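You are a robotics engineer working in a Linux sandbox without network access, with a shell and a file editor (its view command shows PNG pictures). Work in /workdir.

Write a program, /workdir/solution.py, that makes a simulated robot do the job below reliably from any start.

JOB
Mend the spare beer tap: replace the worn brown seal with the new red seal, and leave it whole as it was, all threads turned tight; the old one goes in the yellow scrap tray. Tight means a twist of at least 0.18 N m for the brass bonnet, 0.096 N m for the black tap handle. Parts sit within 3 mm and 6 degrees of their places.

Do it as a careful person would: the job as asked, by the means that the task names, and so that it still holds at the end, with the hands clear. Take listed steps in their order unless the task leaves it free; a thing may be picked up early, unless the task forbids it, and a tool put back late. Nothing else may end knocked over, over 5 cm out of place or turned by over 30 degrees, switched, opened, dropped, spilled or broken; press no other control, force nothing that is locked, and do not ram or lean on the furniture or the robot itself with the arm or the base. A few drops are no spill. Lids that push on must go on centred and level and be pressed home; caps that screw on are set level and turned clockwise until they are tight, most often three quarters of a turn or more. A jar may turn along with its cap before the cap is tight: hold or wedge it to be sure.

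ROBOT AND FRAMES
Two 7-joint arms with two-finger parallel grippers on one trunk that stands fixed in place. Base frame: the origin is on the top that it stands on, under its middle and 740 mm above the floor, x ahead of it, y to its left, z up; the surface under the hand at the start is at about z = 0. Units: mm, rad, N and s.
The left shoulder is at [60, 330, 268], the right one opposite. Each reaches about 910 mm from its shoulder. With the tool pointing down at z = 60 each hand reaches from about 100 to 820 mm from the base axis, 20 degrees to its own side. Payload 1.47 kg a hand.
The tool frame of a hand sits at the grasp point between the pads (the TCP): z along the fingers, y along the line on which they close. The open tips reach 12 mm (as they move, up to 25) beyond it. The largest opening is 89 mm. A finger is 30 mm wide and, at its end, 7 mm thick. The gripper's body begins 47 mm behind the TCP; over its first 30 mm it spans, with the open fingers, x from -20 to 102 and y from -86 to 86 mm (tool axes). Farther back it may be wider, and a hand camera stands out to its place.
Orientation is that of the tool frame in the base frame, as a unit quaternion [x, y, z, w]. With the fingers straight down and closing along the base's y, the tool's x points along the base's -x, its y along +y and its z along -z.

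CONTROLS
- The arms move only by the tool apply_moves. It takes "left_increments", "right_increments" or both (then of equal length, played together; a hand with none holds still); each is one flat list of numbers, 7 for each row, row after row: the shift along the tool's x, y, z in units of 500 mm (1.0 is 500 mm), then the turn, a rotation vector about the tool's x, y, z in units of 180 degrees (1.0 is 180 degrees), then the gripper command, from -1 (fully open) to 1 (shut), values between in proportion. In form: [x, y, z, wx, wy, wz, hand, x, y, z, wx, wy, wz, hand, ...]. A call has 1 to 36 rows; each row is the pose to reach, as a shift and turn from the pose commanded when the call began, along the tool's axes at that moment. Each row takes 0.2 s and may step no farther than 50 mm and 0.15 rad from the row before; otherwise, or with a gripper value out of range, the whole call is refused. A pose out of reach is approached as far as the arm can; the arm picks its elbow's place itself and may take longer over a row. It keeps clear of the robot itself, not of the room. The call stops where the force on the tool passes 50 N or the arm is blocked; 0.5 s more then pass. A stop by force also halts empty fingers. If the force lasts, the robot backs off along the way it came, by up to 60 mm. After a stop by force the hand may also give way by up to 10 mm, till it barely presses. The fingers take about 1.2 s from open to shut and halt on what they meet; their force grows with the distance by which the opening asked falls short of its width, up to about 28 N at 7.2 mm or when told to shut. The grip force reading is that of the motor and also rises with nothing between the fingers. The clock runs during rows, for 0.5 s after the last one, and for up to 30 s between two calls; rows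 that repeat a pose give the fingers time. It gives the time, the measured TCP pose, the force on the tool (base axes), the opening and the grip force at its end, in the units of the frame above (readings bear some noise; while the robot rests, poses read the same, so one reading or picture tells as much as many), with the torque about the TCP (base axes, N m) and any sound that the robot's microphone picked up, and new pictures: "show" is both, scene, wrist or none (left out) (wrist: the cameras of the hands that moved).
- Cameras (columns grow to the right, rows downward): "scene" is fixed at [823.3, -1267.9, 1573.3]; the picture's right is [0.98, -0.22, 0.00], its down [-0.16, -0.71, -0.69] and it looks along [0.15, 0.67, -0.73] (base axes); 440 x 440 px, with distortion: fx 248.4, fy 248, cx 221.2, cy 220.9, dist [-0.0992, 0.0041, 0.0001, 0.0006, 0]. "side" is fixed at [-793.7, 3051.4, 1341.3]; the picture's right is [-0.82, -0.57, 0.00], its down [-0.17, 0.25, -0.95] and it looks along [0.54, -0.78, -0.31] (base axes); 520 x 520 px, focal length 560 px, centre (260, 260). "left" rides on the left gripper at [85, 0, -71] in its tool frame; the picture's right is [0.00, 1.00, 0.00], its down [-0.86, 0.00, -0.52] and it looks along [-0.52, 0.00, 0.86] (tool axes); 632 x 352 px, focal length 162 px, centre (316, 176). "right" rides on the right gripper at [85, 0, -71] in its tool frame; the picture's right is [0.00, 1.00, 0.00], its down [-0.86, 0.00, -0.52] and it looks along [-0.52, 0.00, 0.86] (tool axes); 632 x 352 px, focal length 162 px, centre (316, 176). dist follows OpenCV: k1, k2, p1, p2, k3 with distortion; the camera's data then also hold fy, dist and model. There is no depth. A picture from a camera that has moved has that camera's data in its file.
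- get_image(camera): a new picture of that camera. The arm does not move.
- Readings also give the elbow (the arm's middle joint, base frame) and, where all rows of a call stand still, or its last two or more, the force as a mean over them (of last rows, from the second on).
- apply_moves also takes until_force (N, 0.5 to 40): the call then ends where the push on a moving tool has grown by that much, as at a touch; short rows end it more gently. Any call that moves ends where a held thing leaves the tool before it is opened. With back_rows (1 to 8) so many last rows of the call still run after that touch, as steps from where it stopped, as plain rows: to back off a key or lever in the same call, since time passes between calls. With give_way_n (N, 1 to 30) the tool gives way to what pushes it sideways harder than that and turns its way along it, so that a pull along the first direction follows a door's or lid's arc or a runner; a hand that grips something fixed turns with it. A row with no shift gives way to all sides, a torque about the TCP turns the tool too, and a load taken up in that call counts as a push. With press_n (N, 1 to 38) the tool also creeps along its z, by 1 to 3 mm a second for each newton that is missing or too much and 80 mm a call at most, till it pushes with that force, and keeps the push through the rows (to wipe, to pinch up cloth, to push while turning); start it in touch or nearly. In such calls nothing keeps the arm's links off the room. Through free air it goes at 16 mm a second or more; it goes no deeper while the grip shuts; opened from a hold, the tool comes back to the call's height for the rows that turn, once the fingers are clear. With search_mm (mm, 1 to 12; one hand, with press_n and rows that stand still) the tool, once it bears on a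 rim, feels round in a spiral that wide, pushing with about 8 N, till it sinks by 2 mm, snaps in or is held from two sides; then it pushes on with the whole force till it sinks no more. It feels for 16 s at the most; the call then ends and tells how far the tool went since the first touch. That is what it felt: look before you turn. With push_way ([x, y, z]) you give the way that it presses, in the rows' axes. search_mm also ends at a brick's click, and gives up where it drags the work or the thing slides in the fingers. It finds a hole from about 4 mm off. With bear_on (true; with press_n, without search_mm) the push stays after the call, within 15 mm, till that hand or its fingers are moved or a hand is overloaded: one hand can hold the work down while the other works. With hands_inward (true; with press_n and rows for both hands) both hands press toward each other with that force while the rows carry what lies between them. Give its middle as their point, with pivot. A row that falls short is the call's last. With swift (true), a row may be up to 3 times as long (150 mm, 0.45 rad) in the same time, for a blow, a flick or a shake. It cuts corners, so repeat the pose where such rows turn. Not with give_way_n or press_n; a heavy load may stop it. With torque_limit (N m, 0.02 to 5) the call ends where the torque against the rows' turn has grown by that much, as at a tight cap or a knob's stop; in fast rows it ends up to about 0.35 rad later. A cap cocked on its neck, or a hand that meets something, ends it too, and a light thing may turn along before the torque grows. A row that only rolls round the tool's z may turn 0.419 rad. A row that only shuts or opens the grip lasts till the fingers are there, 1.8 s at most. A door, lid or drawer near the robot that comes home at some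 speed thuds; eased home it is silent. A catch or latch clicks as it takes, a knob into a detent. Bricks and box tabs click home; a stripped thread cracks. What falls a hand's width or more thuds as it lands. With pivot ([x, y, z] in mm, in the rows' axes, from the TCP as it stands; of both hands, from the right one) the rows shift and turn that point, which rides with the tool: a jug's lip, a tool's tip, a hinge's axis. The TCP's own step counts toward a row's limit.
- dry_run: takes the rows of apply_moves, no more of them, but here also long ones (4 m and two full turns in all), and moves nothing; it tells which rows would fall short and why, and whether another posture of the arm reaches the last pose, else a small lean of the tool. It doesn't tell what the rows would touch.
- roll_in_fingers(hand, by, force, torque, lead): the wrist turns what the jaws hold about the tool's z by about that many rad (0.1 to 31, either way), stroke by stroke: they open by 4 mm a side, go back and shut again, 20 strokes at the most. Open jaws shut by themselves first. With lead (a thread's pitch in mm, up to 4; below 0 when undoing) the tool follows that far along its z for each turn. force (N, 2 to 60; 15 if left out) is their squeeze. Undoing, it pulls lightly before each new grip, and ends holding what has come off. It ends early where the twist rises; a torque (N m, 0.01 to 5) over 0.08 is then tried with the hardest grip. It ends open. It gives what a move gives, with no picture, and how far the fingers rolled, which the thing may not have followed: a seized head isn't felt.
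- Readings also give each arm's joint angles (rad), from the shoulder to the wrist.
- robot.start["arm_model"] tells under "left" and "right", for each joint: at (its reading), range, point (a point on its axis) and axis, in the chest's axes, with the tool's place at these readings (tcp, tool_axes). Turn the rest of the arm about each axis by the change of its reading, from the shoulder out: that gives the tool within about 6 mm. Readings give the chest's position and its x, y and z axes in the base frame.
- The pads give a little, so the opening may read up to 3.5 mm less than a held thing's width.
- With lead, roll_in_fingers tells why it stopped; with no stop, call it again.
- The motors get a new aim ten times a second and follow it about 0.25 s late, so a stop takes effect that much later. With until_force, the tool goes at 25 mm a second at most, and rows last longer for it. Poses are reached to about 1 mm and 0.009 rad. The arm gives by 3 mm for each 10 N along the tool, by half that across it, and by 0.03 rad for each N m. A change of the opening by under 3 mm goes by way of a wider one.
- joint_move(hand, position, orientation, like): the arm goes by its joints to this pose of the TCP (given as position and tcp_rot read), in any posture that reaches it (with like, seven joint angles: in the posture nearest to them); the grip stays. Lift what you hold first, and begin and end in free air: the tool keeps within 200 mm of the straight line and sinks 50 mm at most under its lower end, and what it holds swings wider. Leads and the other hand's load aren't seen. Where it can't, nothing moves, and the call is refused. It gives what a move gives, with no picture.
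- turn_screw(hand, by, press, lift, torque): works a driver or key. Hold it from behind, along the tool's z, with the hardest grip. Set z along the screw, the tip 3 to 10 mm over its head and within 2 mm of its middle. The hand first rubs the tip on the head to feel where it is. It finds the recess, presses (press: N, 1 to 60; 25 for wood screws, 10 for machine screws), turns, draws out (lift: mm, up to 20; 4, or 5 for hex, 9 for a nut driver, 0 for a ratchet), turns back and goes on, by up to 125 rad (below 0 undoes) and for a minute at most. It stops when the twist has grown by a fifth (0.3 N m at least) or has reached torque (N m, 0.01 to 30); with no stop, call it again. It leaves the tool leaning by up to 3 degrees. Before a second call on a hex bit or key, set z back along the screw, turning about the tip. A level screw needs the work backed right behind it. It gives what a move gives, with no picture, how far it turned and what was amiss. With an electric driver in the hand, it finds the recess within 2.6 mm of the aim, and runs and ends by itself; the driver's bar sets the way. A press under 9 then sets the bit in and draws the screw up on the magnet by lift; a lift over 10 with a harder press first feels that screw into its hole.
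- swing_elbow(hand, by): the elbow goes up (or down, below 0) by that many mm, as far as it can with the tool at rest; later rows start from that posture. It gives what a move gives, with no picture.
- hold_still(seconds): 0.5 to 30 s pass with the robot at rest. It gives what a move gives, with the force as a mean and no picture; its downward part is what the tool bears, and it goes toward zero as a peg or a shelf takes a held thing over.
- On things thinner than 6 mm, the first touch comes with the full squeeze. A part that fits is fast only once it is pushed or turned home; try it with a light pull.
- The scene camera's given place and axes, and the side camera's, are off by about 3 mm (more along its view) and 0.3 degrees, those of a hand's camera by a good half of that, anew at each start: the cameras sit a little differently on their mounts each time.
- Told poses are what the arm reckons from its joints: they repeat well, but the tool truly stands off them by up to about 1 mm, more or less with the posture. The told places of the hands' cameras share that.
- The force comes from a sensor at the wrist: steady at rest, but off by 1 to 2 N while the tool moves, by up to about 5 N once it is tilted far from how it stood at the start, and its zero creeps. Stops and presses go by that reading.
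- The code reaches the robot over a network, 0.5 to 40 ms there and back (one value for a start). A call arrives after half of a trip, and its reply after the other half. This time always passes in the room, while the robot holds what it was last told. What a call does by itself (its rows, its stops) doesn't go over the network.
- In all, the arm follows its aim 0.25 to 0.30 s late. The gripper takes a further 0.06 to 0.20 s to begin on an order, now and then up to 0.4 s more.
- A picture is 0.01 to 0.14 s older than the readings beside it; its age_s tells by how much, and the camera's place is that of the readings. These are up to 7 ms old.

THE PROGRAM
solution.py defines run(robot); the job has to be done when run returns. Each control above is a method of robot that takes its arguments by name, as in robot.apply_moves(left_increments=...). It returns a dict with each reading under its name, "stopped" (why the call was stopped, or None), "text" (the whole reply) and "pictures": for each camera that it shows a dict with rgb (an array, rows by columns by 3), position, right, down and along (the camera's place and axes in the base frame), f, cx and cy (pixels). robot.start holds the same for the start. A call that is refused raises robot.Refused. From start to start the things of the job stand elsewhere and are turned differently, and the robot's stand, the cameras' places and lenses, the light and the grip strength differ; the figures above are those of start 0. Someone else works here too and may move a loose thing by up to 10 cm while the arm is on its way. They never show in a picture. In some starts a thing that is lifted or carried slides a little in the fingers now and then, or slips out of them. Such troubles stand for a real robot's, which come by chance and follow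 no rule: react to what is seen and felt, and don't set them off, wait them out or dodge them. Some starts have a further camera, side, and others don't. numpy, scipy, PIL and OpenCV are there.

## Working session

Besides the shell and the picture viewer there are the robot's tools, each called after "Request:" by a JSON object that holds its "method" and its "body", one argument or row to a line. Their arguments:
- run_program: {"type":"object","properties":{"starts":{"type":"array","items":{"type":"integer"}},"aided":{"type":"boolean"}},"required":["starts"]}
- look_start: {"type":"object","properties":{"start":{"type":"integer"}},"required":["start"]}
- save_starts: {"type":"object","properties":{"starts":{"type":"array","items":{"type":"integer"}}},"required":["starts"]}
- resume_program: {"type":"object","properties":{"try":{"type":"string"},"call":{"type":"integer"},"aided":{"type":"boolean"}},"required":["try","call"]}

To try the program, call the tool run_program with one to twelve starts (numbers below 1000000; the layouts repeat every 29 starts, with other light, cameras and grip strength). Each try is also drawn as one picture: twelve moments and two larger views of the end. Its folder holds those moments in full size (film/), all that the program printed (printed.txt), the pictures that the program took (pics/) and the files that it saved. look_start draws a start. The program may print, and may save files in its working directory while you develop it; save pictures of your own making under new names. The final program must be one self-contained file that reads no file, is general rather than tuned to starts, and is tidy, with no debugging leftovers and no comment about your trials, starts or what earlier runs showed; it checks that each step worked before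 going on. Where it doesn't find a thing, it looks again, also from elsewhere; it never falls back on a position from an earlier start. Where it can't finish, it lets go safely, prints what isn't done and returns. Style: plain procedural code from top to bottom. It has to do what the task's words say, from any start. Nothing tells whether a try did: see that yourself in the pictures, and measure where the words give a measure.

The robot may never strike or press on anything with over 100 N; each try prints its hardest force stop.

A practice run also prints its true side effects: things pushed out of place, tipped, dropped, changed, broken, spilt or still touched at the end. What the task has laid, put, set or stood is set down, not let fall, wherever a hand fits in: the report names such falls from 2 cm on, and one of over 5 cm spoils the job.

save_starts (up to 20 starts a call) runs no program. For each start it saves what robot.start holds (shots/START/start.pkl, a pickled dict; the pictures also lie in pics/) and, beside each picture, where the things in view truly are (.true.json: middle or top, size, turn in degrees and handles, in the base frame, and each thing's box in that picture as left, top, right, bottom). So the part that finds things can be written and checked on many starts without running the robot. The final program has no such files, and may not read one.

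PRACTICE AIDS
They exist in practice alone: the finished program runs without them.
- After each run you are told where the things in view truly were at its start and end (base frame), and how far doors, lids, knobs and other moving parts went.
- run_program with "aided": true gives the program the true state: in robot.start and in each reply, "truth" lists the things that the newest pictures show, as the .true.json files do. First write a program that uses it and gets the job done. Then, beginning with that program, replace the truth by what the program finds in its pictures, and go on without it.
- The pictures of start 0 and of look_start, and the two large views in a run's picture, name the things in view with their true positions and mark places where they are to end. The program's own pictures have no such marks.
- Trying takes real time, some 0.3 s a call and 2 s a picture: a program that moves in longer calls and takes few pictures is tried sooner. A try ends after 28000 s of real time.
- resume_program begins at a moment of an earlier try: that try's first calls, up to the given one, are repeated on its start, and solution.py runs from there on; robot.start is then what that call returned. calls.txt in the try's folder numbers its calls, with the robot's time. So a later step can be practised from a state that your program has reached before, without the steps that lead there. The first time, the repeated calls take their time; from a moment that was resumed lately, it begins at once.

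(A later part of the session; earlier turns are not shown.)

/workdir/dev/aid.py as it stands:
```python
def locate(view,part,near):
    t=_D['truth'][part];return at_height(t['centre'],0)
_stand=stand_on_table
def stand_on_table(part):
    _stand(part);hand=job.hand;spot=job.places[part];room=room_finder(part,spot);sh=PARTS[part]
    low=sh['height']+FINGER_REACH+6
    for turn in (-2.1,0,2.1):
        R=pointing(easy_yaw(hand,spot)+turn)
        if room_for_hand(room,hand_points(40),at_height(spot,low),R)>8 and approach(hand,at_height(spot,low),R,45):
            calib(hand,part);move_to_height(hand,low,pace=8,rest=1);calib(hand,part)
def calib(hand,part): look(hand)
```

View /workdir/view/a.png

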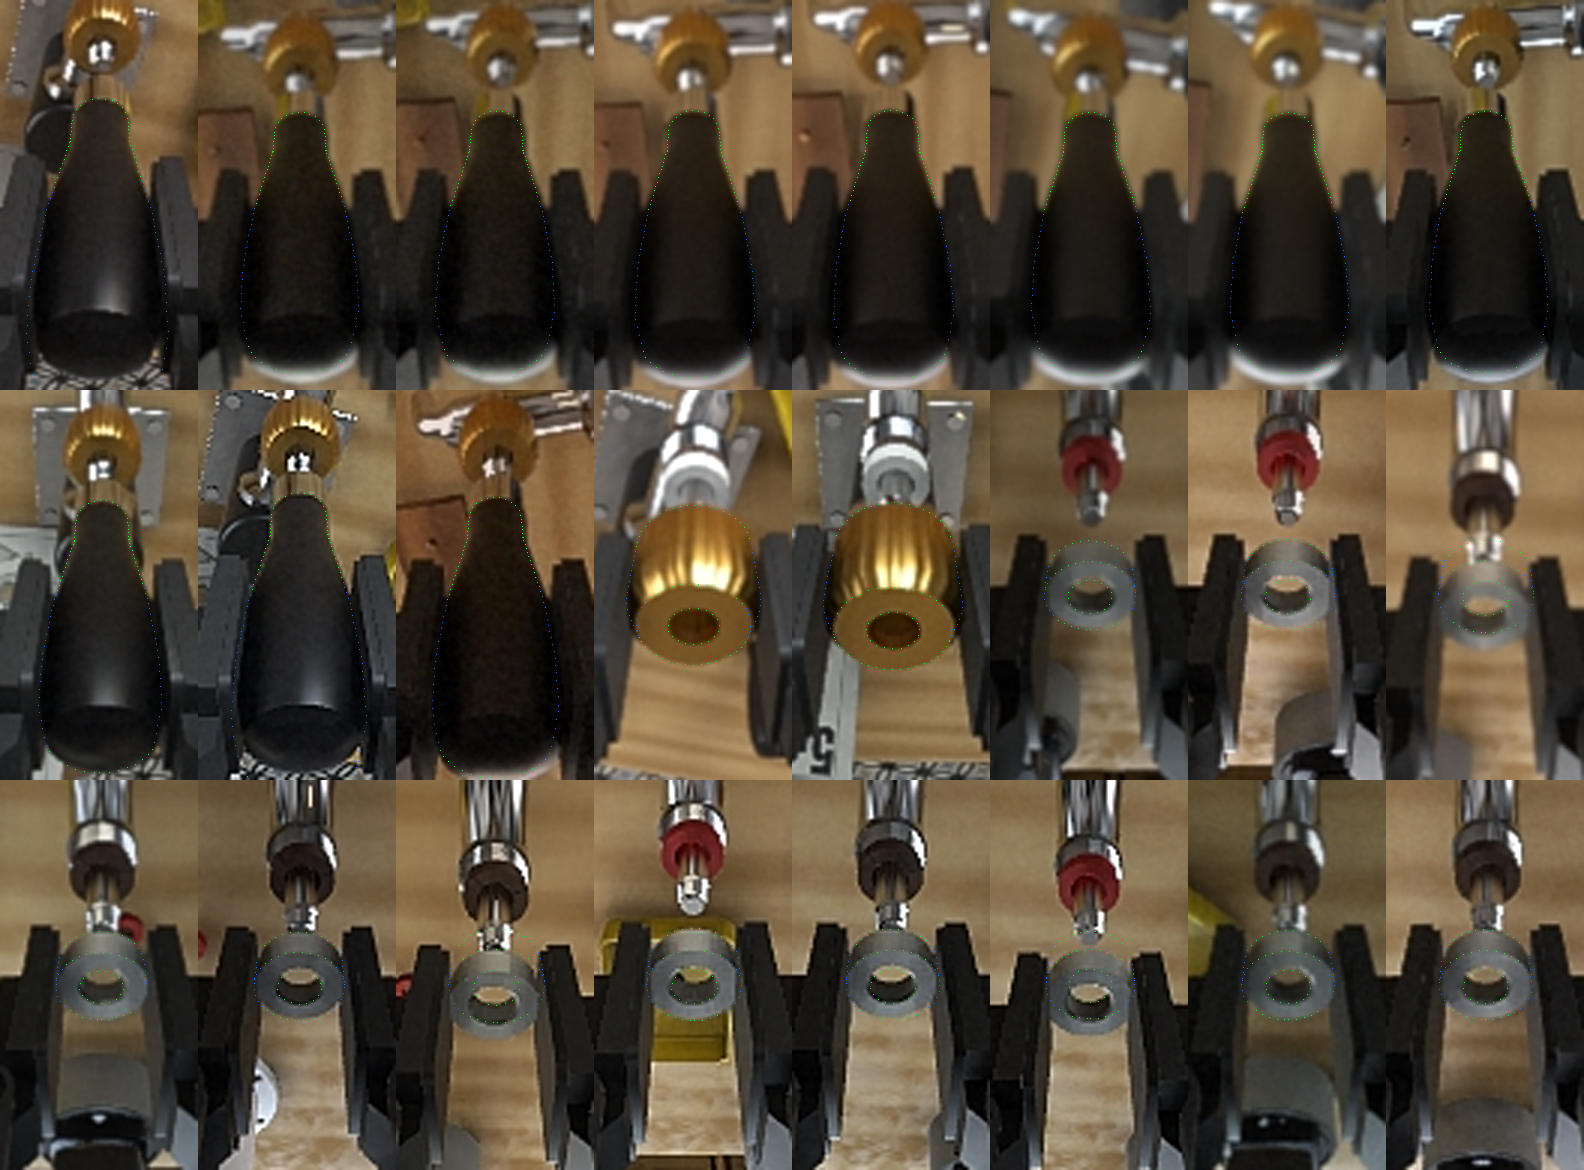

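```bash
cd /workdir && wc -l src/*.py dev/*.py && cat dev/mk.sh && cat src/10_head.py src/20_arm.py
```

```text
   58 src/10_head.py
  215 src/20_arm.py
  105 src/30_see.py
  139 src/40_map.py
  128 src/50_find.py
   61 src/60_fit.py
  301 src/70_work.py
   11 dev/aid.py
   18 dev/an.py
   17 dev/e1.py
   14 dev/e2.py
   22 dev/e3.py
   26 dev/e4.py
   24 dev/e5.py
   23 dev/e6.py
   12 dev/e7.py
   22 dev/e8.py
   27 dev/e9.py
   91 dev/lib.py
   13 dev/mont.py
   52 dev/off.py
   16 dev/ov.py
   11 dev/summ.py
    8 dev/t1.py
   16 dev/t10.py
   10 dev/t11.py
   22 dev/t12.py
   32 dev/t2.py
   18 dev/t3.py
   15 dev/t4.py
   10 dev/t5.py
   13 dev/t6.py
   10 dev/t7.py
   55 dev/t8.py
   15 dev/t9.py
   52 dev/trace.py
 1682 total
#!/bin/bash
cd /workdir
case $1 in
 aid) cat src/*.py dev/aid.py dev/trace.py > solution.py;;
 dev) cat src/*.py $2 dev/trace.py > solution.py;;
 final) cat src/*.py > solution.py;;
esac
python3 -c "import ast;ast.parse(open('solution.py').read())" && wc -l solution.py
"""Mend the spare beer tap.

The tap's stem carries, from the bottom up, a seal, a white washer, the brass
bonnet and the black handle. One hand takes them off and stands them on the
table, lays the worn seal in the scrap tray, and builds the stack up again on
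the new seal. Lengths are in mm, angles in rad, places in the base frame.
"""
from types import SimpleNamespace

import cv2
import numpy as np
from scipy import ndimage, optimize
from scipy.spatial.transform import Rotation

HANDS = ("right", "left")
UP = np.array([0.0, 0.0, 1.0])
FULL_OPENING = 88.7
FINGER_REACH = 25.0         # from the TCP to the finger tips
FINGER_ROOM = 13.0          # the jaws open this much wider than a part
TRAVEL_HEIGHT = 290.0

PITCH = 1.5                 # of both threads
THREAD_LENGTH = 4.5
STROKE = np.radians(285)    # one turn of the wrist between two grips
STEM_TOP = 147.0
TRAY_SIZE = (120.0, 90.0, 26.0)
TRAY_FLOOR = 4.0

# seat: height of the part's foot on the tap; grip: height of the TCP over that foot;
# outline: (height, radius) from the foot up; twist: what a thread is turned to (N m).
RING = dict(width=22.0, height=8.0, grip=26.6, bore=5.4, outline=[(0, 11.2), (8, 11.2)])
PARTS = {
    "handle": dict(width=26.7, height=96.0, grip=78.0, seat=138.0, bore=0.0, twist=0.2,
                   outline=[(15, 8.5), (28, 8.5), (57, 12.3), (74, 13.2), (86, 12.6), (93.4, 10.5)]),
    "bonnet": dict(width=33.0, height=27.0, grip=30.0, seat=101.0, bore=6.0, twist=0.4,
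                   outline=[(0, 16.3), (20.4, 16.6), (27.5, 13.4)]),
    "washer": dict(RING, seat=116.0),
    "worn seal": dict(RING, seat=108.0),
    "new seal": dict(RING, seat=108.0),
}

CELL = 4.0                  # of the map of the table
MAP_X = np.arange(0.0, 720.0, CELL)
MAP_Y = np.arange(-900.0, 900.0, CELL)
MAP_LEVELS = np.array([0.0, 12.0, 30.0, 50.0, 70.0, 100.0, 140.0, 190.0])
TALLEST = 270.0

job = SimpleNamespace()     # all that is known of the robot and the table


class Unfinished(Exception):
    """The job cannot go on."""


class Setback(Exception):
    """A step went wrong in a way that allows another try."""


# ---------------------------------------------------------------- the arms

def at_height(place, height):
    return np.array([place[0], place[1], height], float)


def apart(one, other):
    """Distance as seen from above."""
    return np.linalg.norm(np.asarray(one)[..., :2] - np.asarray(other)[..., :2], axis=-1)


def pointing(yaw, lean=0.0):
    """Fingers down, leant about the line on which they close, then turned about the vertical."""
    return Rotation.from_euler("ZY", [yaw, np.pi - lean])


def easy_yaw(hand, place):
    """The yaw at which the wrist is in the middle of its range."""
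    shoulder = job.arms[hand]["point"][0]
    return np.arctan2(shoulder[1] - place[1], shoulder[0] - place[0])


def arm_chain(hand, joints):
    """Tool position and axes, and each joint's point and axis, at these joint angles."""
    arm = job.arms[hand]
    turn, shift = np.eye(3), job.chest
    points, axes = [], []
    for point, axis, change in zip(arm["point"], arm["axis"], joints - arm["at"]):
        points.append(turn @ point + shift)
        axes.append(turn @ axis)
        step = cv2.Rodrigues(axes[-1] * change)[0]
        turn, shift = step @ turn, step @ (shift - points[-1]) + points[-1]
    return turn @ arm["tcp"] + shift, turn @ arm["tool_axes"].T, np.array(points), np.array(axes)


def posture(hand, position, rotation):
    """Elbow-up joint angles for a pose, well within the joints' ranges, or None."""
    arm = job.arms[hand]
    outward = position - arm["point"][0]
    joints = np.array([np.arctan2(outward[1], outward[0]) * arm["axis"][0][2], -0.1, 0, 2.2, 0, 1.04, 0])
    moving = [0, 1, 3, 4, 5, 6]
    for _ in range(30):
        tcp, tool_axes, points, axes = arm_chain(hand, joints)
        turn = Rotation.from_matrix(rotation.as_matrix() @ tool_axes.T).as_rotvec()
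        miss = np.r_[(position - tcp) / 300, turn]
        if np.abs(miss).max() < 2e-3:
            joints[6] = (joints[6] + np.pi) % (2 * np.pi) - np.pi
            spare = np.minimum(joints - arm["range"][:, 0], arm["range"][:, 1] - joints)
            easy = spare.min() > 0.1 and spare[6] > 0.3 and joints[3] > 0.8 and joints[5] > 0.15
            return joints if easy else None
        jacobian = np.c_[np.cross(axes, tcp - points) / 300, axes][moving].T
        step = np.linalg.solve(jacobian.T @ jacobian + 1e-3 * np.eye(6), jacobian.T @ miss)
        joints[moving] += step / max(1.0, np.abs(step[:5]).max() / 0.3)
    return None


def measured(hand):
    return np.array(job.reading[hand + "_position"], float), Rotation.from_quat(job.reading[hand + "_tcp_rot"])


def tcp_height(hand):
    return job.reading[hand + "_position"][2]


def opening(hand):
    return job.reading[hand + "_opening"]


def check_hold(hand):
    """Raise a Setback if the part that the hand held has left it."""
    part = job.held[hand]
    if part and opening(hand) < job.held_width - 6:
        job.held[hand] = None
        job.places[part] = at_height(measured(hand)[0], 0)
        raise Setback(f"the {part} slipped out of the fingers")


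def move(hand, position=None, roll=0.0, pace=40.0, roll_pace=0.145, rest=0, **limits):
    """Go straight to a position while rolling about the tool's z, by so much a row.

    Returns whether one of the limits (until_force, torque_limit) ended the move.
    """
    start, rotation = job.aims[hand]
    way = np.zeros(3) if position is None else position - start
    steps = int(np.clip(np.ceil(max(np.linalg.norm(way) / pace, abs(roll) / roll_pace)), 1, 36 - rest))
    whole = np.r_[rotation.inv().apply(way) / 500, 0, 0, roll / np.pi]
    shares = np.minimum(np.arange(1, steps + rest + 1) / steps, 1)
    rows = np.c_[np.outer(shares, whole), np.full(len(shares), job.grips[hand])]
    job.reading = job.robot.apply_moves(**{hand + "_increments": rows.ravel().tolist()}, **limits)
    stop = job.reading["stopped"] or ""
    touched = "as much as was asked" in stop
    twisted = "torque grew" in stop
    fell_short = "out of reach" in job.reading["text"]
    if touched and not roll:
        job.aims[hand] = start + way * ((measured(hand)[0] - start) @ way) / max(way @ way, 1e-9), rotation
    elif stop or fell_short:
        job.aims[hand] = measured(hand)
    else:
        job.aims[hand] = start + way, rotation * Rotation.from_rotvec(roll * UP)
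    if fell_short or (stop and not touched and not twisted):
        job.reading = job.robot.hold_still(seconds=1.0)
        check_hold(hand)
        raise Setback(stop or f"the {hand} hand could not reach")
    check_hold(hand)
    return touched or twisted


def move_to_height(hand, height, **how):
    return move(hand, at_height(job.aims[hand][0], height), **how)


def rise(hand, by, **how):
    return move(hand, job.aims[hand][0] + by * UP, **how)


def set_jaws(hand, width):
    job.grips[hand] = float(np.clip(1 - 2 * width / FULL_OPENING, -1, 1))
    move(hand)


def shut_on(hand, width):
    """Shut the jaws and tell whether they met something of that width."""
    set_jaws(hand, 0)
    if opening(hand) > width + 2:
        move(hand, rest=2)
    return width - 3.5 < opening(hand) < width + 2


def hold(hand, part):
    job.held[hand], job.held_width = part, opening(hand)
    job.places.pop(part, None)


def release(hand):
    job.held[hand] = None
    width = opening(hand) + FINGER_ROOM
    set_jaws(hand, width)
    if opening(hand) < width - 2:
        move(hand, rest=2)


def withdraw(hand):
    """Back out along the fingers, then go up to the height for travelling."""
    position, rotation = job.aims[hand]
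    if position[2] < TRAVEL_HEIGHT - 5:
        if rotation.apply(UP)[2] > -0.99 and position[2] < 120:
            move(hand, position + rotation.apply(UP) * (120 - position[2]) / rotation.apply(UP)[2], pace=25)
        move_to_height(hand, TRAVEL_HEIGHT, pace=30)


def swing_to(hand, position, rotation):
    """Go by the joints to a pose high over the table. Returns whether the arm could."""
    joints = posture(hand, position, rotation)
    if joints is None:
        return False
    withdraw(hand)
    try:
        job.reading = job.robot.joint_move(hand=hand, position=position.tolist(),
                                           orientation=rotation.as_quat().tolist(), like=joints.tolist())
    except job.robot.Refused:
        return False
    stop = job.reading["stopped"]
    job.aims[hand] = measured(hand) if stop else (position, rotation)
    if stop:
        job.reading = job.robot.hold_still(seconds=1.0)
    check_hold(hand)
    if stop:
        raise Setback(stop)
    return True


def stand_aside(hand):
    """Take a hand out of the other one's way, to its own side."""
    shoulder = job.arms[hand]["point"][0]
    place = at_height(shoulder + [110, np.sign(shoulder[1]) * 320, 0], 400)
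    if hand not in job.aside and swing_to(hand, place, pointing(easy_yaw(hand, place))):
        job.aside.add(hand)


def lead_in(position, rotation):
    """The point from which a leaning hand goes along its fingers to a low position."""
    fingers = rotation.apply(UP)
    return position + fingers * max(120 - position[2], 0) / fingers[2]


def travel(hand, position, rotation):
    """Go over the table to above a pose. Returns whether the arm could."""
    stand_aside(HANDS[1 - HANDS.index(hand)])
    job.aside.discard(hand)
    return swing_to(hand, at_height(lead_in(position, rotation), max(position[2], TRAVEL_HEIGHT)), rotation)


def can_descend(hand, waypoints):
    start, rotation = job.aims[hand]
    rows = [np.r_[rotation.inv().apply(point - start) / 500, 0, 0, 0, job.grips[hand]] for point in waypoints]
    reply = job.robot.dry_run(**{hand + "_increments": np.ravel(rows).tolist()})
    return "short by" not in reply["text"]


def approach(hand, position, rotation, short):
    """Come to so far short of a pose on the table, minding a touch. Returns whether the way was free."""
    entry = lead_in(position, rotation)
    if not (travel(hand, position, rotation) and can_descend(hand, [entry, position])):
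        return False
    fingers = rotation.apply(UP)
    near = position - short * fingers
    if near[2] < entry[2] and fingers[2] > -0.99:
        move(hand, entry + 40 * UP, pace=30)
        if move(hand, entry, pace=5, until_force=4):
            return False
    else:
        move(hand, at_height(near, max(near[2] + 25, 130)), pace=30)
    return not move(hand, near, pace=5, rest=1, until_force=4)
```

```bash
cd /workdir && cat src/30_see.py src/40_map.py src/50_find.py
```

```text
# ---------------------------------------------------------------- pictures

def project(view, points):
    """Column and row of base-frame points; far outside the picture for points behind the camera."""
    local = (np.asarray(points, float) - view.position) @ view.axes.T
    depth = local[..., 2:]
    return np.where(depth > 1, view.centre + view.focal * local[..., :2] / np.maximum(depth, 1), -1e4)


def on_plane(view, pixels, height):
    """Where the rays through these pixels meet a level plane."""
    flat = (np.asarray(pixels, float) - view.centre) / view.focal
    rays = flat @ view.axes[:2] + view.axes[2]
    return view.position + rays * (height - view.position[2]) / np.minimum(rays[..., 2:], -1e-3)


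def marked(mask, pixels):
    """The mask's value at these pixels; False outside the picture."""
    columns, rows = np.moveaxis(np.rint(pixels).astype(int), -1, 0)
    inside = (columns >= 0) & (columns < mask.shape[1]) & (rows >= 0) & (rows < mask.shape[0])
    return inside & mask[np.where(inside, rows, 0), np.where(inside, columns, 0)]


def gripper_boxes(width):
    """The gripper at this opening as boxes in the tool frame: fingers, knuckles and body."""
    half = width / 2
    reach = FINGER_REACH - 13 * (width / FULL_OPENING) ** 3
    boxes = []
    for side in (1, -1):
        boxes += [((-15, 15), (side * half, side * (half + 7)), (reach - 15, reach)),
                  ((-15, 15), (side * half, side * (half + 13)), (reach - 36, reach - 15)),
                  ((-17, 17), (side * half, side * (half + 27)), (reach - 52, reach - 36)),
                  ((-19, 19), (side * min(half, 20), side * (half + 42)), (-47, reach - 52))]
    return boxes + [((-20, 20), (-half - 48, half + 48), (-77, -47)), ((-38, 38), (-66, 66), (-150, -77))]


def unhidden(view, hand):
    """Mask of the pixels that the hand's own gripper leaves free."""
    position, rotation = measured(hand)
    mask = np.ones(view.rgb.shape[:2], np.uint8)
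    for box in gripper_boxes(opening(hand))[:-1]:
        corners = np.array(np.meshgrid(*box), float).reshape(3, -1).T
        pixels = project(view, position + rotation.apply(corners))
        cv2.fillConvexPoly(mask, cv2.convexHull(pixels.astype(np.int32)), 0)
    mask[int(project(view, position + rotation.apply([38, 0, -52]))[1]):] = 0
    return ndimage.binary_erosion(mask, iterations=2, border_value=1)


def make_view(hand, picture):
    """A hand camera's picture, with its colours reckoned against those of the table top.

    light is the log of the brightness; red and blue are those channels' logs over the green one's.
    """
    view = SimpleNamespace(rgb=picture["rgb"], tool=measured(hand))
    view.axes = np.array([picture["right"], picture["down"], picture["along"]], float)
    view.position = np.array(picture["position"], float) + view.tool[1].apply(job.camera_shifts[hand])
    view.focal = np.array([picture["f"], picture.get("fy", picture["f"])])
    view.centre = np.array([picture["cx"], picture["cy"]]) - 0.5
    if picture.get("dist") is not None:
        lens = np.array([[view.focal[0], 0, view.centre[0]], [0, view.focal[1], view.centre[1]], [0, 0, 1]])
        view.rgb = cv2.undistort(view.rgb, lens, np.array(picture["dist"], float))
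    view.free = unhidden(view, hand)

    view.tones = cv2.GaussianBlur(view.rgb.astype(np.float32), (0, 0), 0.6)
    logs = np.log(view.tones + 8)
    colours = np.dstack([logs[..., 1], logs[..., 0] - logs[..., 1], logs[..., 2] - logs[..., 1]])
    grid = np.mgrid[100:460:6, -300:300:6, 0:1].reshape(3, -1).T + [0, view.position[1], 0]
    pixels = project(view, grid)
    columns, rows = np.rint(pixels[marked(view.free, pixels)]).astype(int).T
    samples = colours[rows, columns]
    if hand in job.table_colours:
        samples = samples[np.abs(samples - job.table_colours[hand])[:, 1:].max(axis=1) < 0.1]
    if len(samples) > 100:
        job.table_colours[hand] = np.median(samples, axis=0)
    table_colour = job.table_colours.get(hand, np.median(colours[view.free], axis=0))
    view.light, view.red, view.blue = np.moveaxis(colours - table_colour, -1, 0)
    return view


def look(hand):
    return make_view(hand, job.robot.get_image(camera=hand)["pictures"][hand])


def coloured_like(view, thing):
    """Mask of the pixels that have this thing's colour."""
    light, red, blue = view.light, view.red, view.blue
    if thing == "table":
        mask = (light > -0.75) & (red > -0.08) & (red < 0.07) & (np.abs(blue) < 0.14)
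    elif thing == "tray":
        mask = (blue < -0.4) & (red < 0.06) & (red > -0.15)
    elif thing == "peg board":
        mask = (light > -0.9) & (red > 0.06) & (red < 0.22) & (np.abs(blue) < 0.14)
    elif thing == "handle":
        mask = (light < -0.7) & (red < 0.06) & (blue > -0.03)
    elif thing == "bonnet":
        mask = (red > 0.04) & (blue < -0.13)
    elif thing == "washer":
        mask = (light > -0.35) & (red < -0.08) & (blue > 0.17)
    elif thing == "worn seal":
        mask = (light < -0.55) & (red > 0.0) & (red < 0.33) & (blue > -0.1)
    else:
        mask = (red > 0.3) & (blue > -0.1)
    return mask & view.free


# ---------------------------------------------------------------- room to move

def map_cells():
    return np.stack(np.meshgrid(MAP_X, MAP_Y, indexing="ij"), axis=-1)


def cell_of(points):
    return (np.clip(np.rint((points[..., 0] - MAP_X[0]) / CELL).astype(int), 0, len(MAP_X) - 1),
            np.clip(np.rint((points[..., 1] - MAP_Y[0]) / CELL).astype(int), 0, len(MAP_Y) - 1))


def add_to_map(view):
    """Lower the map of heights wherever this view sees past a point to the bare table or the tray."""
    table = ndimage.median_filter(coloured_like(view, "table"), 3)
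    low = np.any([coloured_like(view, thing) for thing in ("table", "tray", "peg board", "new seal")], axis=0)
    low = ndimage.median_filter(low, 3)
    cells = map_cells()
    near = apart(cells, view.position) < 1.4 * view.position[2]
    for level in MAP_LEVELS[MAP_LEVELS < view.position[2] - 60]:
        open_cells = near & (job.heights > level)
        pixels = project(view, np.c_[cells[open_cells], np.full(open_cells.sum(), level)])
        clear = marked(low if level > TRAY_SIZE[2] else table, pixels)
        job.heights[open_cells] = np.where(clear, level, job.heights[open_cells])


def rods(skip):
    """The tap and the loose parts, but for one, as rods: (one end, other end, radius)."""
    def point(back, height):
        return at_height(job.axis + back * job.to_column, height)

    found = [(point(65, 0), point(65, 100), 24), (point(45, 85), point(-25, 85), 15),
             (point(38, 85), point(45, 85), 21), (point(-30, 84), point(-44, 70), 9),
             (point(-44, 70), point(-51, 38), 8), (point(0, 90), point(0, 116), 18),
             (point(0, 116), point(0, STEM_TOP), 6)]
    if "handle" in job.on_tap:
        found.append((point(0, STEM_TOP), point(0, 226), 15))
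    for part, place in job.places.items():
        if part != skip:
            radius = PARTS[part]["width"] / 2 + (12 if part == "handle" else 2)
            found.append((place - radius * UP, place + (PARTS[part]["height"] - 8) * UP, radius))
    return found


def room_finder(part, place=None):
    """A function that tells how much room there is round points, with this part (at this place) left out."""
    cells = map_cells()
    heights = job.heights.copy()
    from_column = cells - (job.axis + 65 * job.to_column)
    on_plate = np.maximum(np.abs(from_column @ job.to_column), np.abs(from_column @ (job.to_column[::-1] * [-1, 1])))
    heights[apart(cells, job.axis - 15 * job.to_column) < 45] = np.minimum(
        heights[apart(cells, job.axis - 15 * job.to_column) < 45], MAP_LEVELS[2])
    heights[on_plate < 58] = np.minimum(heights[on_plate < 58], MAP_LEVELS[1])
    heights[on_plate < 45] = MAP_LEVELS[1]
    if place is not None:
        heights[apart(cells, place) < PARTS[part]["width"] / 2 + 10] = 0
    distances = np.array([ndimage.distance_transform_edt(heights <= level) for level in MAP_LEVELS]) * CELL - CELL / 2
    obstacles = rods(part)

    def room(points):
        level = np.maximum(np.searchsorted(MAP_LEVELS, points[..., 2], "right") - 1, 0)
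        least = np.where(points[..., 2] > TALLEST, 1e3, distances[(level, *cell_of(points))])
        for start, end, radius in obstacles:
            share = np.clip((points - start) @ (end - start) / ((end - start) @ (end - start)), 0, 1)
            least = np.minimum(least, np.linalg.norm(points - start - share[..., None] * (end - start), axis=-1) - radius)
        return least

    return room


def hand_points(width):
    """Points all through the gripper, its camera and the wrist, in the tool frame."""
    boxes = gripper_boxes(width) + [((20, 104), (-42, 42), (-115, -47)), ((-48, 48), (-48, 48), (-290, -150))]
    clouds = []
    for box in boxes:
        spacing = 7 if box[2][1] > -20 else 17
        ticks = [np.linspace(low, high, int(abs(high - low) / spacing) + 2) for low, high in box]
        clouds.append(np.array(np.meshgrid(*ticks)).reshape(3, -1).T)
    return np.concatenate(clouds)


def room_for_hand(room, cloud, position, rotation):
    """The least room round the hand at a pose and on its way there."""
    points = rotation.apply(cloud)
    stations = np.linspace(position, lead_in(position, rotation), 4)
    return min(room(points + station).min() for station in stations)


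def grip_position(part, foot, rotation):
    """Where the TCP must be to hold a standing part; a leaning hand takes it with a corner of its pads."""
    across, _, fingers = rotation.as_matrix().T
    if fingers[2] < -0.99:
        return foot + PARTS[part]["grip"] * UP
    low_side = -np.sign(across[2])
    corner = FINGER_REACH * fingers + 15 * low_side * across
    pinch = (FINGER_REACH - 4) * fingers + 10 * low_side * across
    return at_height(foot - pinch, foot[2] + PARTS[part]["grip"] - FINGER_REACH - corner[2])


def ways_to_reach(hands, part, foot, room, leans=(0.0, 0.35, -0.35, 0.6, -0.6)):
    """Poses (hand, position, rotation) for gripping a part that stands here, the best first."""
    cloud = hand_points(PARTS[part]["width"] + FINGER_ROOM)
    cramped = []
    for size in sorted({abs(lean) for lean in leans}):
        for hand in hands:
            ways = []
            for lean in [lean for lean in leans if abs(lean) == size]:
                for turn in np.radians(np.arange(-150, 151, 15)):
                    rotation = pointing(easy_yaw(hand, foot) + turn, lean)
                    position = grip_position(part, foot, rotation)
                    spare = room_for_hand(room, cloud, position, rotation)
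                    ways.append((min(spare, 25) - 2 * abs(turn), spare, position, rotation))
            for _, spare, position, rotation in sorted(ways, key=lambda way: -way[0]):
                if spare > 0 and posture(hand, position, rotation) is not None:
                    if spare > 5:
                        yield hand, position, rotation
                    else:
                        cramped.append((hand, position, rotation))
    yield from cramped


def free_spots(part, hands):
    """Bare places near the tap where these hands can stand a part, the best first."""
    room = room_finder(part)
    spots = np.mgrid[-240:241:20, -300:301:20, 0:1].reshape(3, -1).T + at_height(job.axis, 0)
    merit = (np.minimum(room(spots + UP), 55) + 0.6 * np.minimum(room(spots + 80 * UP), 120)
             - 0.1 * apart(spots, job.axis) - 0.3 * np.maximum(220 - spots[:, 0], 0))
    if part == "handle":
        for place in [job.tray, *job.places.values()]:
            merit += 0.5 * np.minimum(apart(spots, place), 170)
    merit[room(spots + UP) < 30] = -np.inf
    while merit.max() > -np.inf:
        spot = spots[merit.argmax()]
        merit[merit.argmax()] = -np.inf
        if all(posture(hand, spot + shift + RING["grip"] * UP, pointing(easy_yaw(hand, spot))) is not None
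               for hand in hands for shift in ([20, 20, 0], [20, -20, 0], [-20, 20, 0], [-20, -20, 0])):
            merit[apart(spots, spot) < 45] = -np.inf
            yield spot


# ---------------------------------------------------------------- finding things

def spot_tap(views, around, span, step):
    """The place where the views best show a slim black handle over a brass bonnet, and how well (up to 1)."""
    ticks = [np.arange(-reach, reach + step, step) for reach in span]
    places = np.array(np.meshgrid(*ticks, [0.0])).reshape(3, -1).T + at_height(around, 0)
    total, seen = np.zeros(len(places)), np.zeros(len(places))
    for view in views:
        black, brass = coloured_like(view, "handle"), coloured_like(view, "bonnet")
        brass = ndimage.binary_closing(brass, iterations=2)
        toward = at_height(view.position, 0) - places
        toward /= np.linalg.norm(toward, axis=1, keepdims=True) + 1e-9
        beside = np.cross(toward, UP)

        def share(mask, offsets):
            return np.mean([marked(mask, project(view, places + front * toward + side * beside + height * UP))
                            for front, side, height in offsets], axis=0)

        handle = [(0, side, height) for side in (-9, 0, 9) for height in (195, 210, 225)] + [(-7, 0, 230)]
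        air = [(0, side, height) for side in (-22, 22) for height in (210, 228)] + [(-22, 0, 238)]
        bonnet = [(14, 0, 108), (14, 0, 118), (10, 10, 114), (10, -10, 114), (2, 14, 114), (2, -14, 114)]
        visible = share(view.free, handle + bonnet) > 0.9
        total += visible * (0.6 * share(black, handle) + 0.4 * share(brass, bonnet) - 0.4 * share(black, air))
        seen += visible
    score = total / np.maximum(seen, 2)
    return places[score >= score.max() - 0.03].mean(axis=0)[:2] if step < 2 else places[score.argmax(), :2], score.max()


def spot_column(views):
    """The direction from the tap's stem to its dark column."""
    angles = np.radians(np.arange(0, 360, 2))
    ways = np.c_[np.cos(angles), np.sin(angles), np.zeros(len(angles))]
    tops = at_height(job.axis, 108) + 65 * ways[:, None] + 17 * ways[None, ::15]
    score = sum(marked(coloured_like(view, "handle"), project(view, tops)).mean(axis=1) for view in views)
    way = ways[score > 0.9 * score.max()].mean(axis=0)[:2]
    return way / np.linalg.norm(way)


def look_round(hand, place, turns=(-2.3, -0.8, 0.8, 2.3)):
    """Views from high over a place, with the hand turned to several sides."""
    for turn in turns:
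        if travel(hand, at_height(place, 310), pointing(easy_yaw(hand, place) + turn)):
            yield look(hand)


def lookouts(near):
    """(hand, place) from which to search the table, the nearest to this place first."""
    places = [np.array([x, y]) for x in (220.0, 400.0) for y in np.arange(-600.0, 601.0, 200.0)]
    return [(nearer_hand(place), place) for place in sorted(places, key=lambda place: apart(place, near))]


def nearer_hand(place):
    """The hand that works most easily over this place."""
    return min(HANDS, key=lambda hand: abs(apart(place, job.arms[hand]["point"][0]) - 430))


def find_tap():
    """Find the tap, choose the working hand and map the table round it. Returns the views taken."""
    views = [make_view(hand, job.reading["pictures"][hand]) if hand in job.reading["pictures"] else look(hand)
             for hand in HANDS]
    elsewhere = lookouts((measured("left")[0] + measured("right")[0]) / 2)
    while True:
        guess, score = spot_tap(views, (350, 0), (250, 750), 5)
        if score > 0.25:
            job.hand = nearer_hand(guess)
            close = list(look_round(job.hand, guess))
            views += close
            job.axis, score = spot_tap(close, guess, (45, 45), 1)
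            if score > 0.6:
                break
        if not elsewhere:
            raise Unfinished("the tap was not found")
        views += look_round(*elsewhere.pop(0), turns=(-1.5, 1.5))
    job.to_column = spot_column(close)
    for view in views:
        add_to_map(view)
    return views[::-1]


def spot_tray(view):
    """The middle of the yellow tray's floor, if the view shows the whole tray."""
    mask = ndimage.binary_closing(ndimage.binary_opening(coloured_like(view, "tray")), iterations=2)
    outlines, _ = cv2.findContours(mask.astype(np.uint8), cv2.RETR_EXTERNAL, cv2.CHAIN_APPROX_NONE)
    for outline in sorted(outlines, key=len, reverse=True)[:4]:
        rim = on_plane(view, outline[:, 0], TRAY_SIZE[2] - 4)[:, :2].astype(np.float32)
        middle, sides, _ = cv2.minAreaRect(rim)
        if (np.abs(np.sort(sides)[::-1] - TRAY_SIZE[:2]).max() < 16
                and cv2.contourArea(rim) > 0.55 * TRAY_SIZE[0] * TRAY_SIZE[1]):
            return at_height(middle, TRAY_FLOOR)
    return None


def spot_part(view, part, near):
    """Roughly where a view shows this part on the table (the likeliest such place), or None."""
    shape = PARTS[part]
    mask = coloured_like(view, part)
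    ground = coloured_like(view, "table") | coloured_like(view, "tray")
    labels, count = ndimage.label(ndimage.binary_closing(mask, iterations=2) | mask)
    found = []
    for index in np.flatnonzero(np.bincount(labels.ravel())[1:] >= 8) + 1:
        blob = labels == index
        pixels = np.argwhere(blob)[:, ::-1]
        points = on_plane(view, pixels, shape["height"] / 2)
        middle, sides, _ = cv2.minAreaRect(points[:, :2].astype(np.float32))
        if not (0.5 * shape["width"] < min(sides) and max(sides) < 1.6 * shape["width"] and 40 < middle[0] < 640):
            continue
        border = ndimage.binary_dilation(blob, iterations=5) & ~ndimage.binary_dilation(blob, iterations=3)
        if ground[border].mean() > 0.4:
            found.append(at_height(middle, 0))
    return min(found, key=lambda place: apart(place, near), default=None)


def search(name, spot, near, views=()):
    """Apply spot to the views, then to new ones from round a place and from elsewhere, till it finds the thing."""
    def fresh_views():
        yield from views
        yield from look_round(job.hand, near)
        yield from look_round(job.hand, job.axis)
        for hand, place in lookouts(near)[:8]:
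            yield from look_round(hand, place, turns=(-1.5, 1.5))

    for view in fresh_views():
        found = spot(view)
        if found is not None:
            return found
    raise Unfinished(f"the {name} was not found")
```

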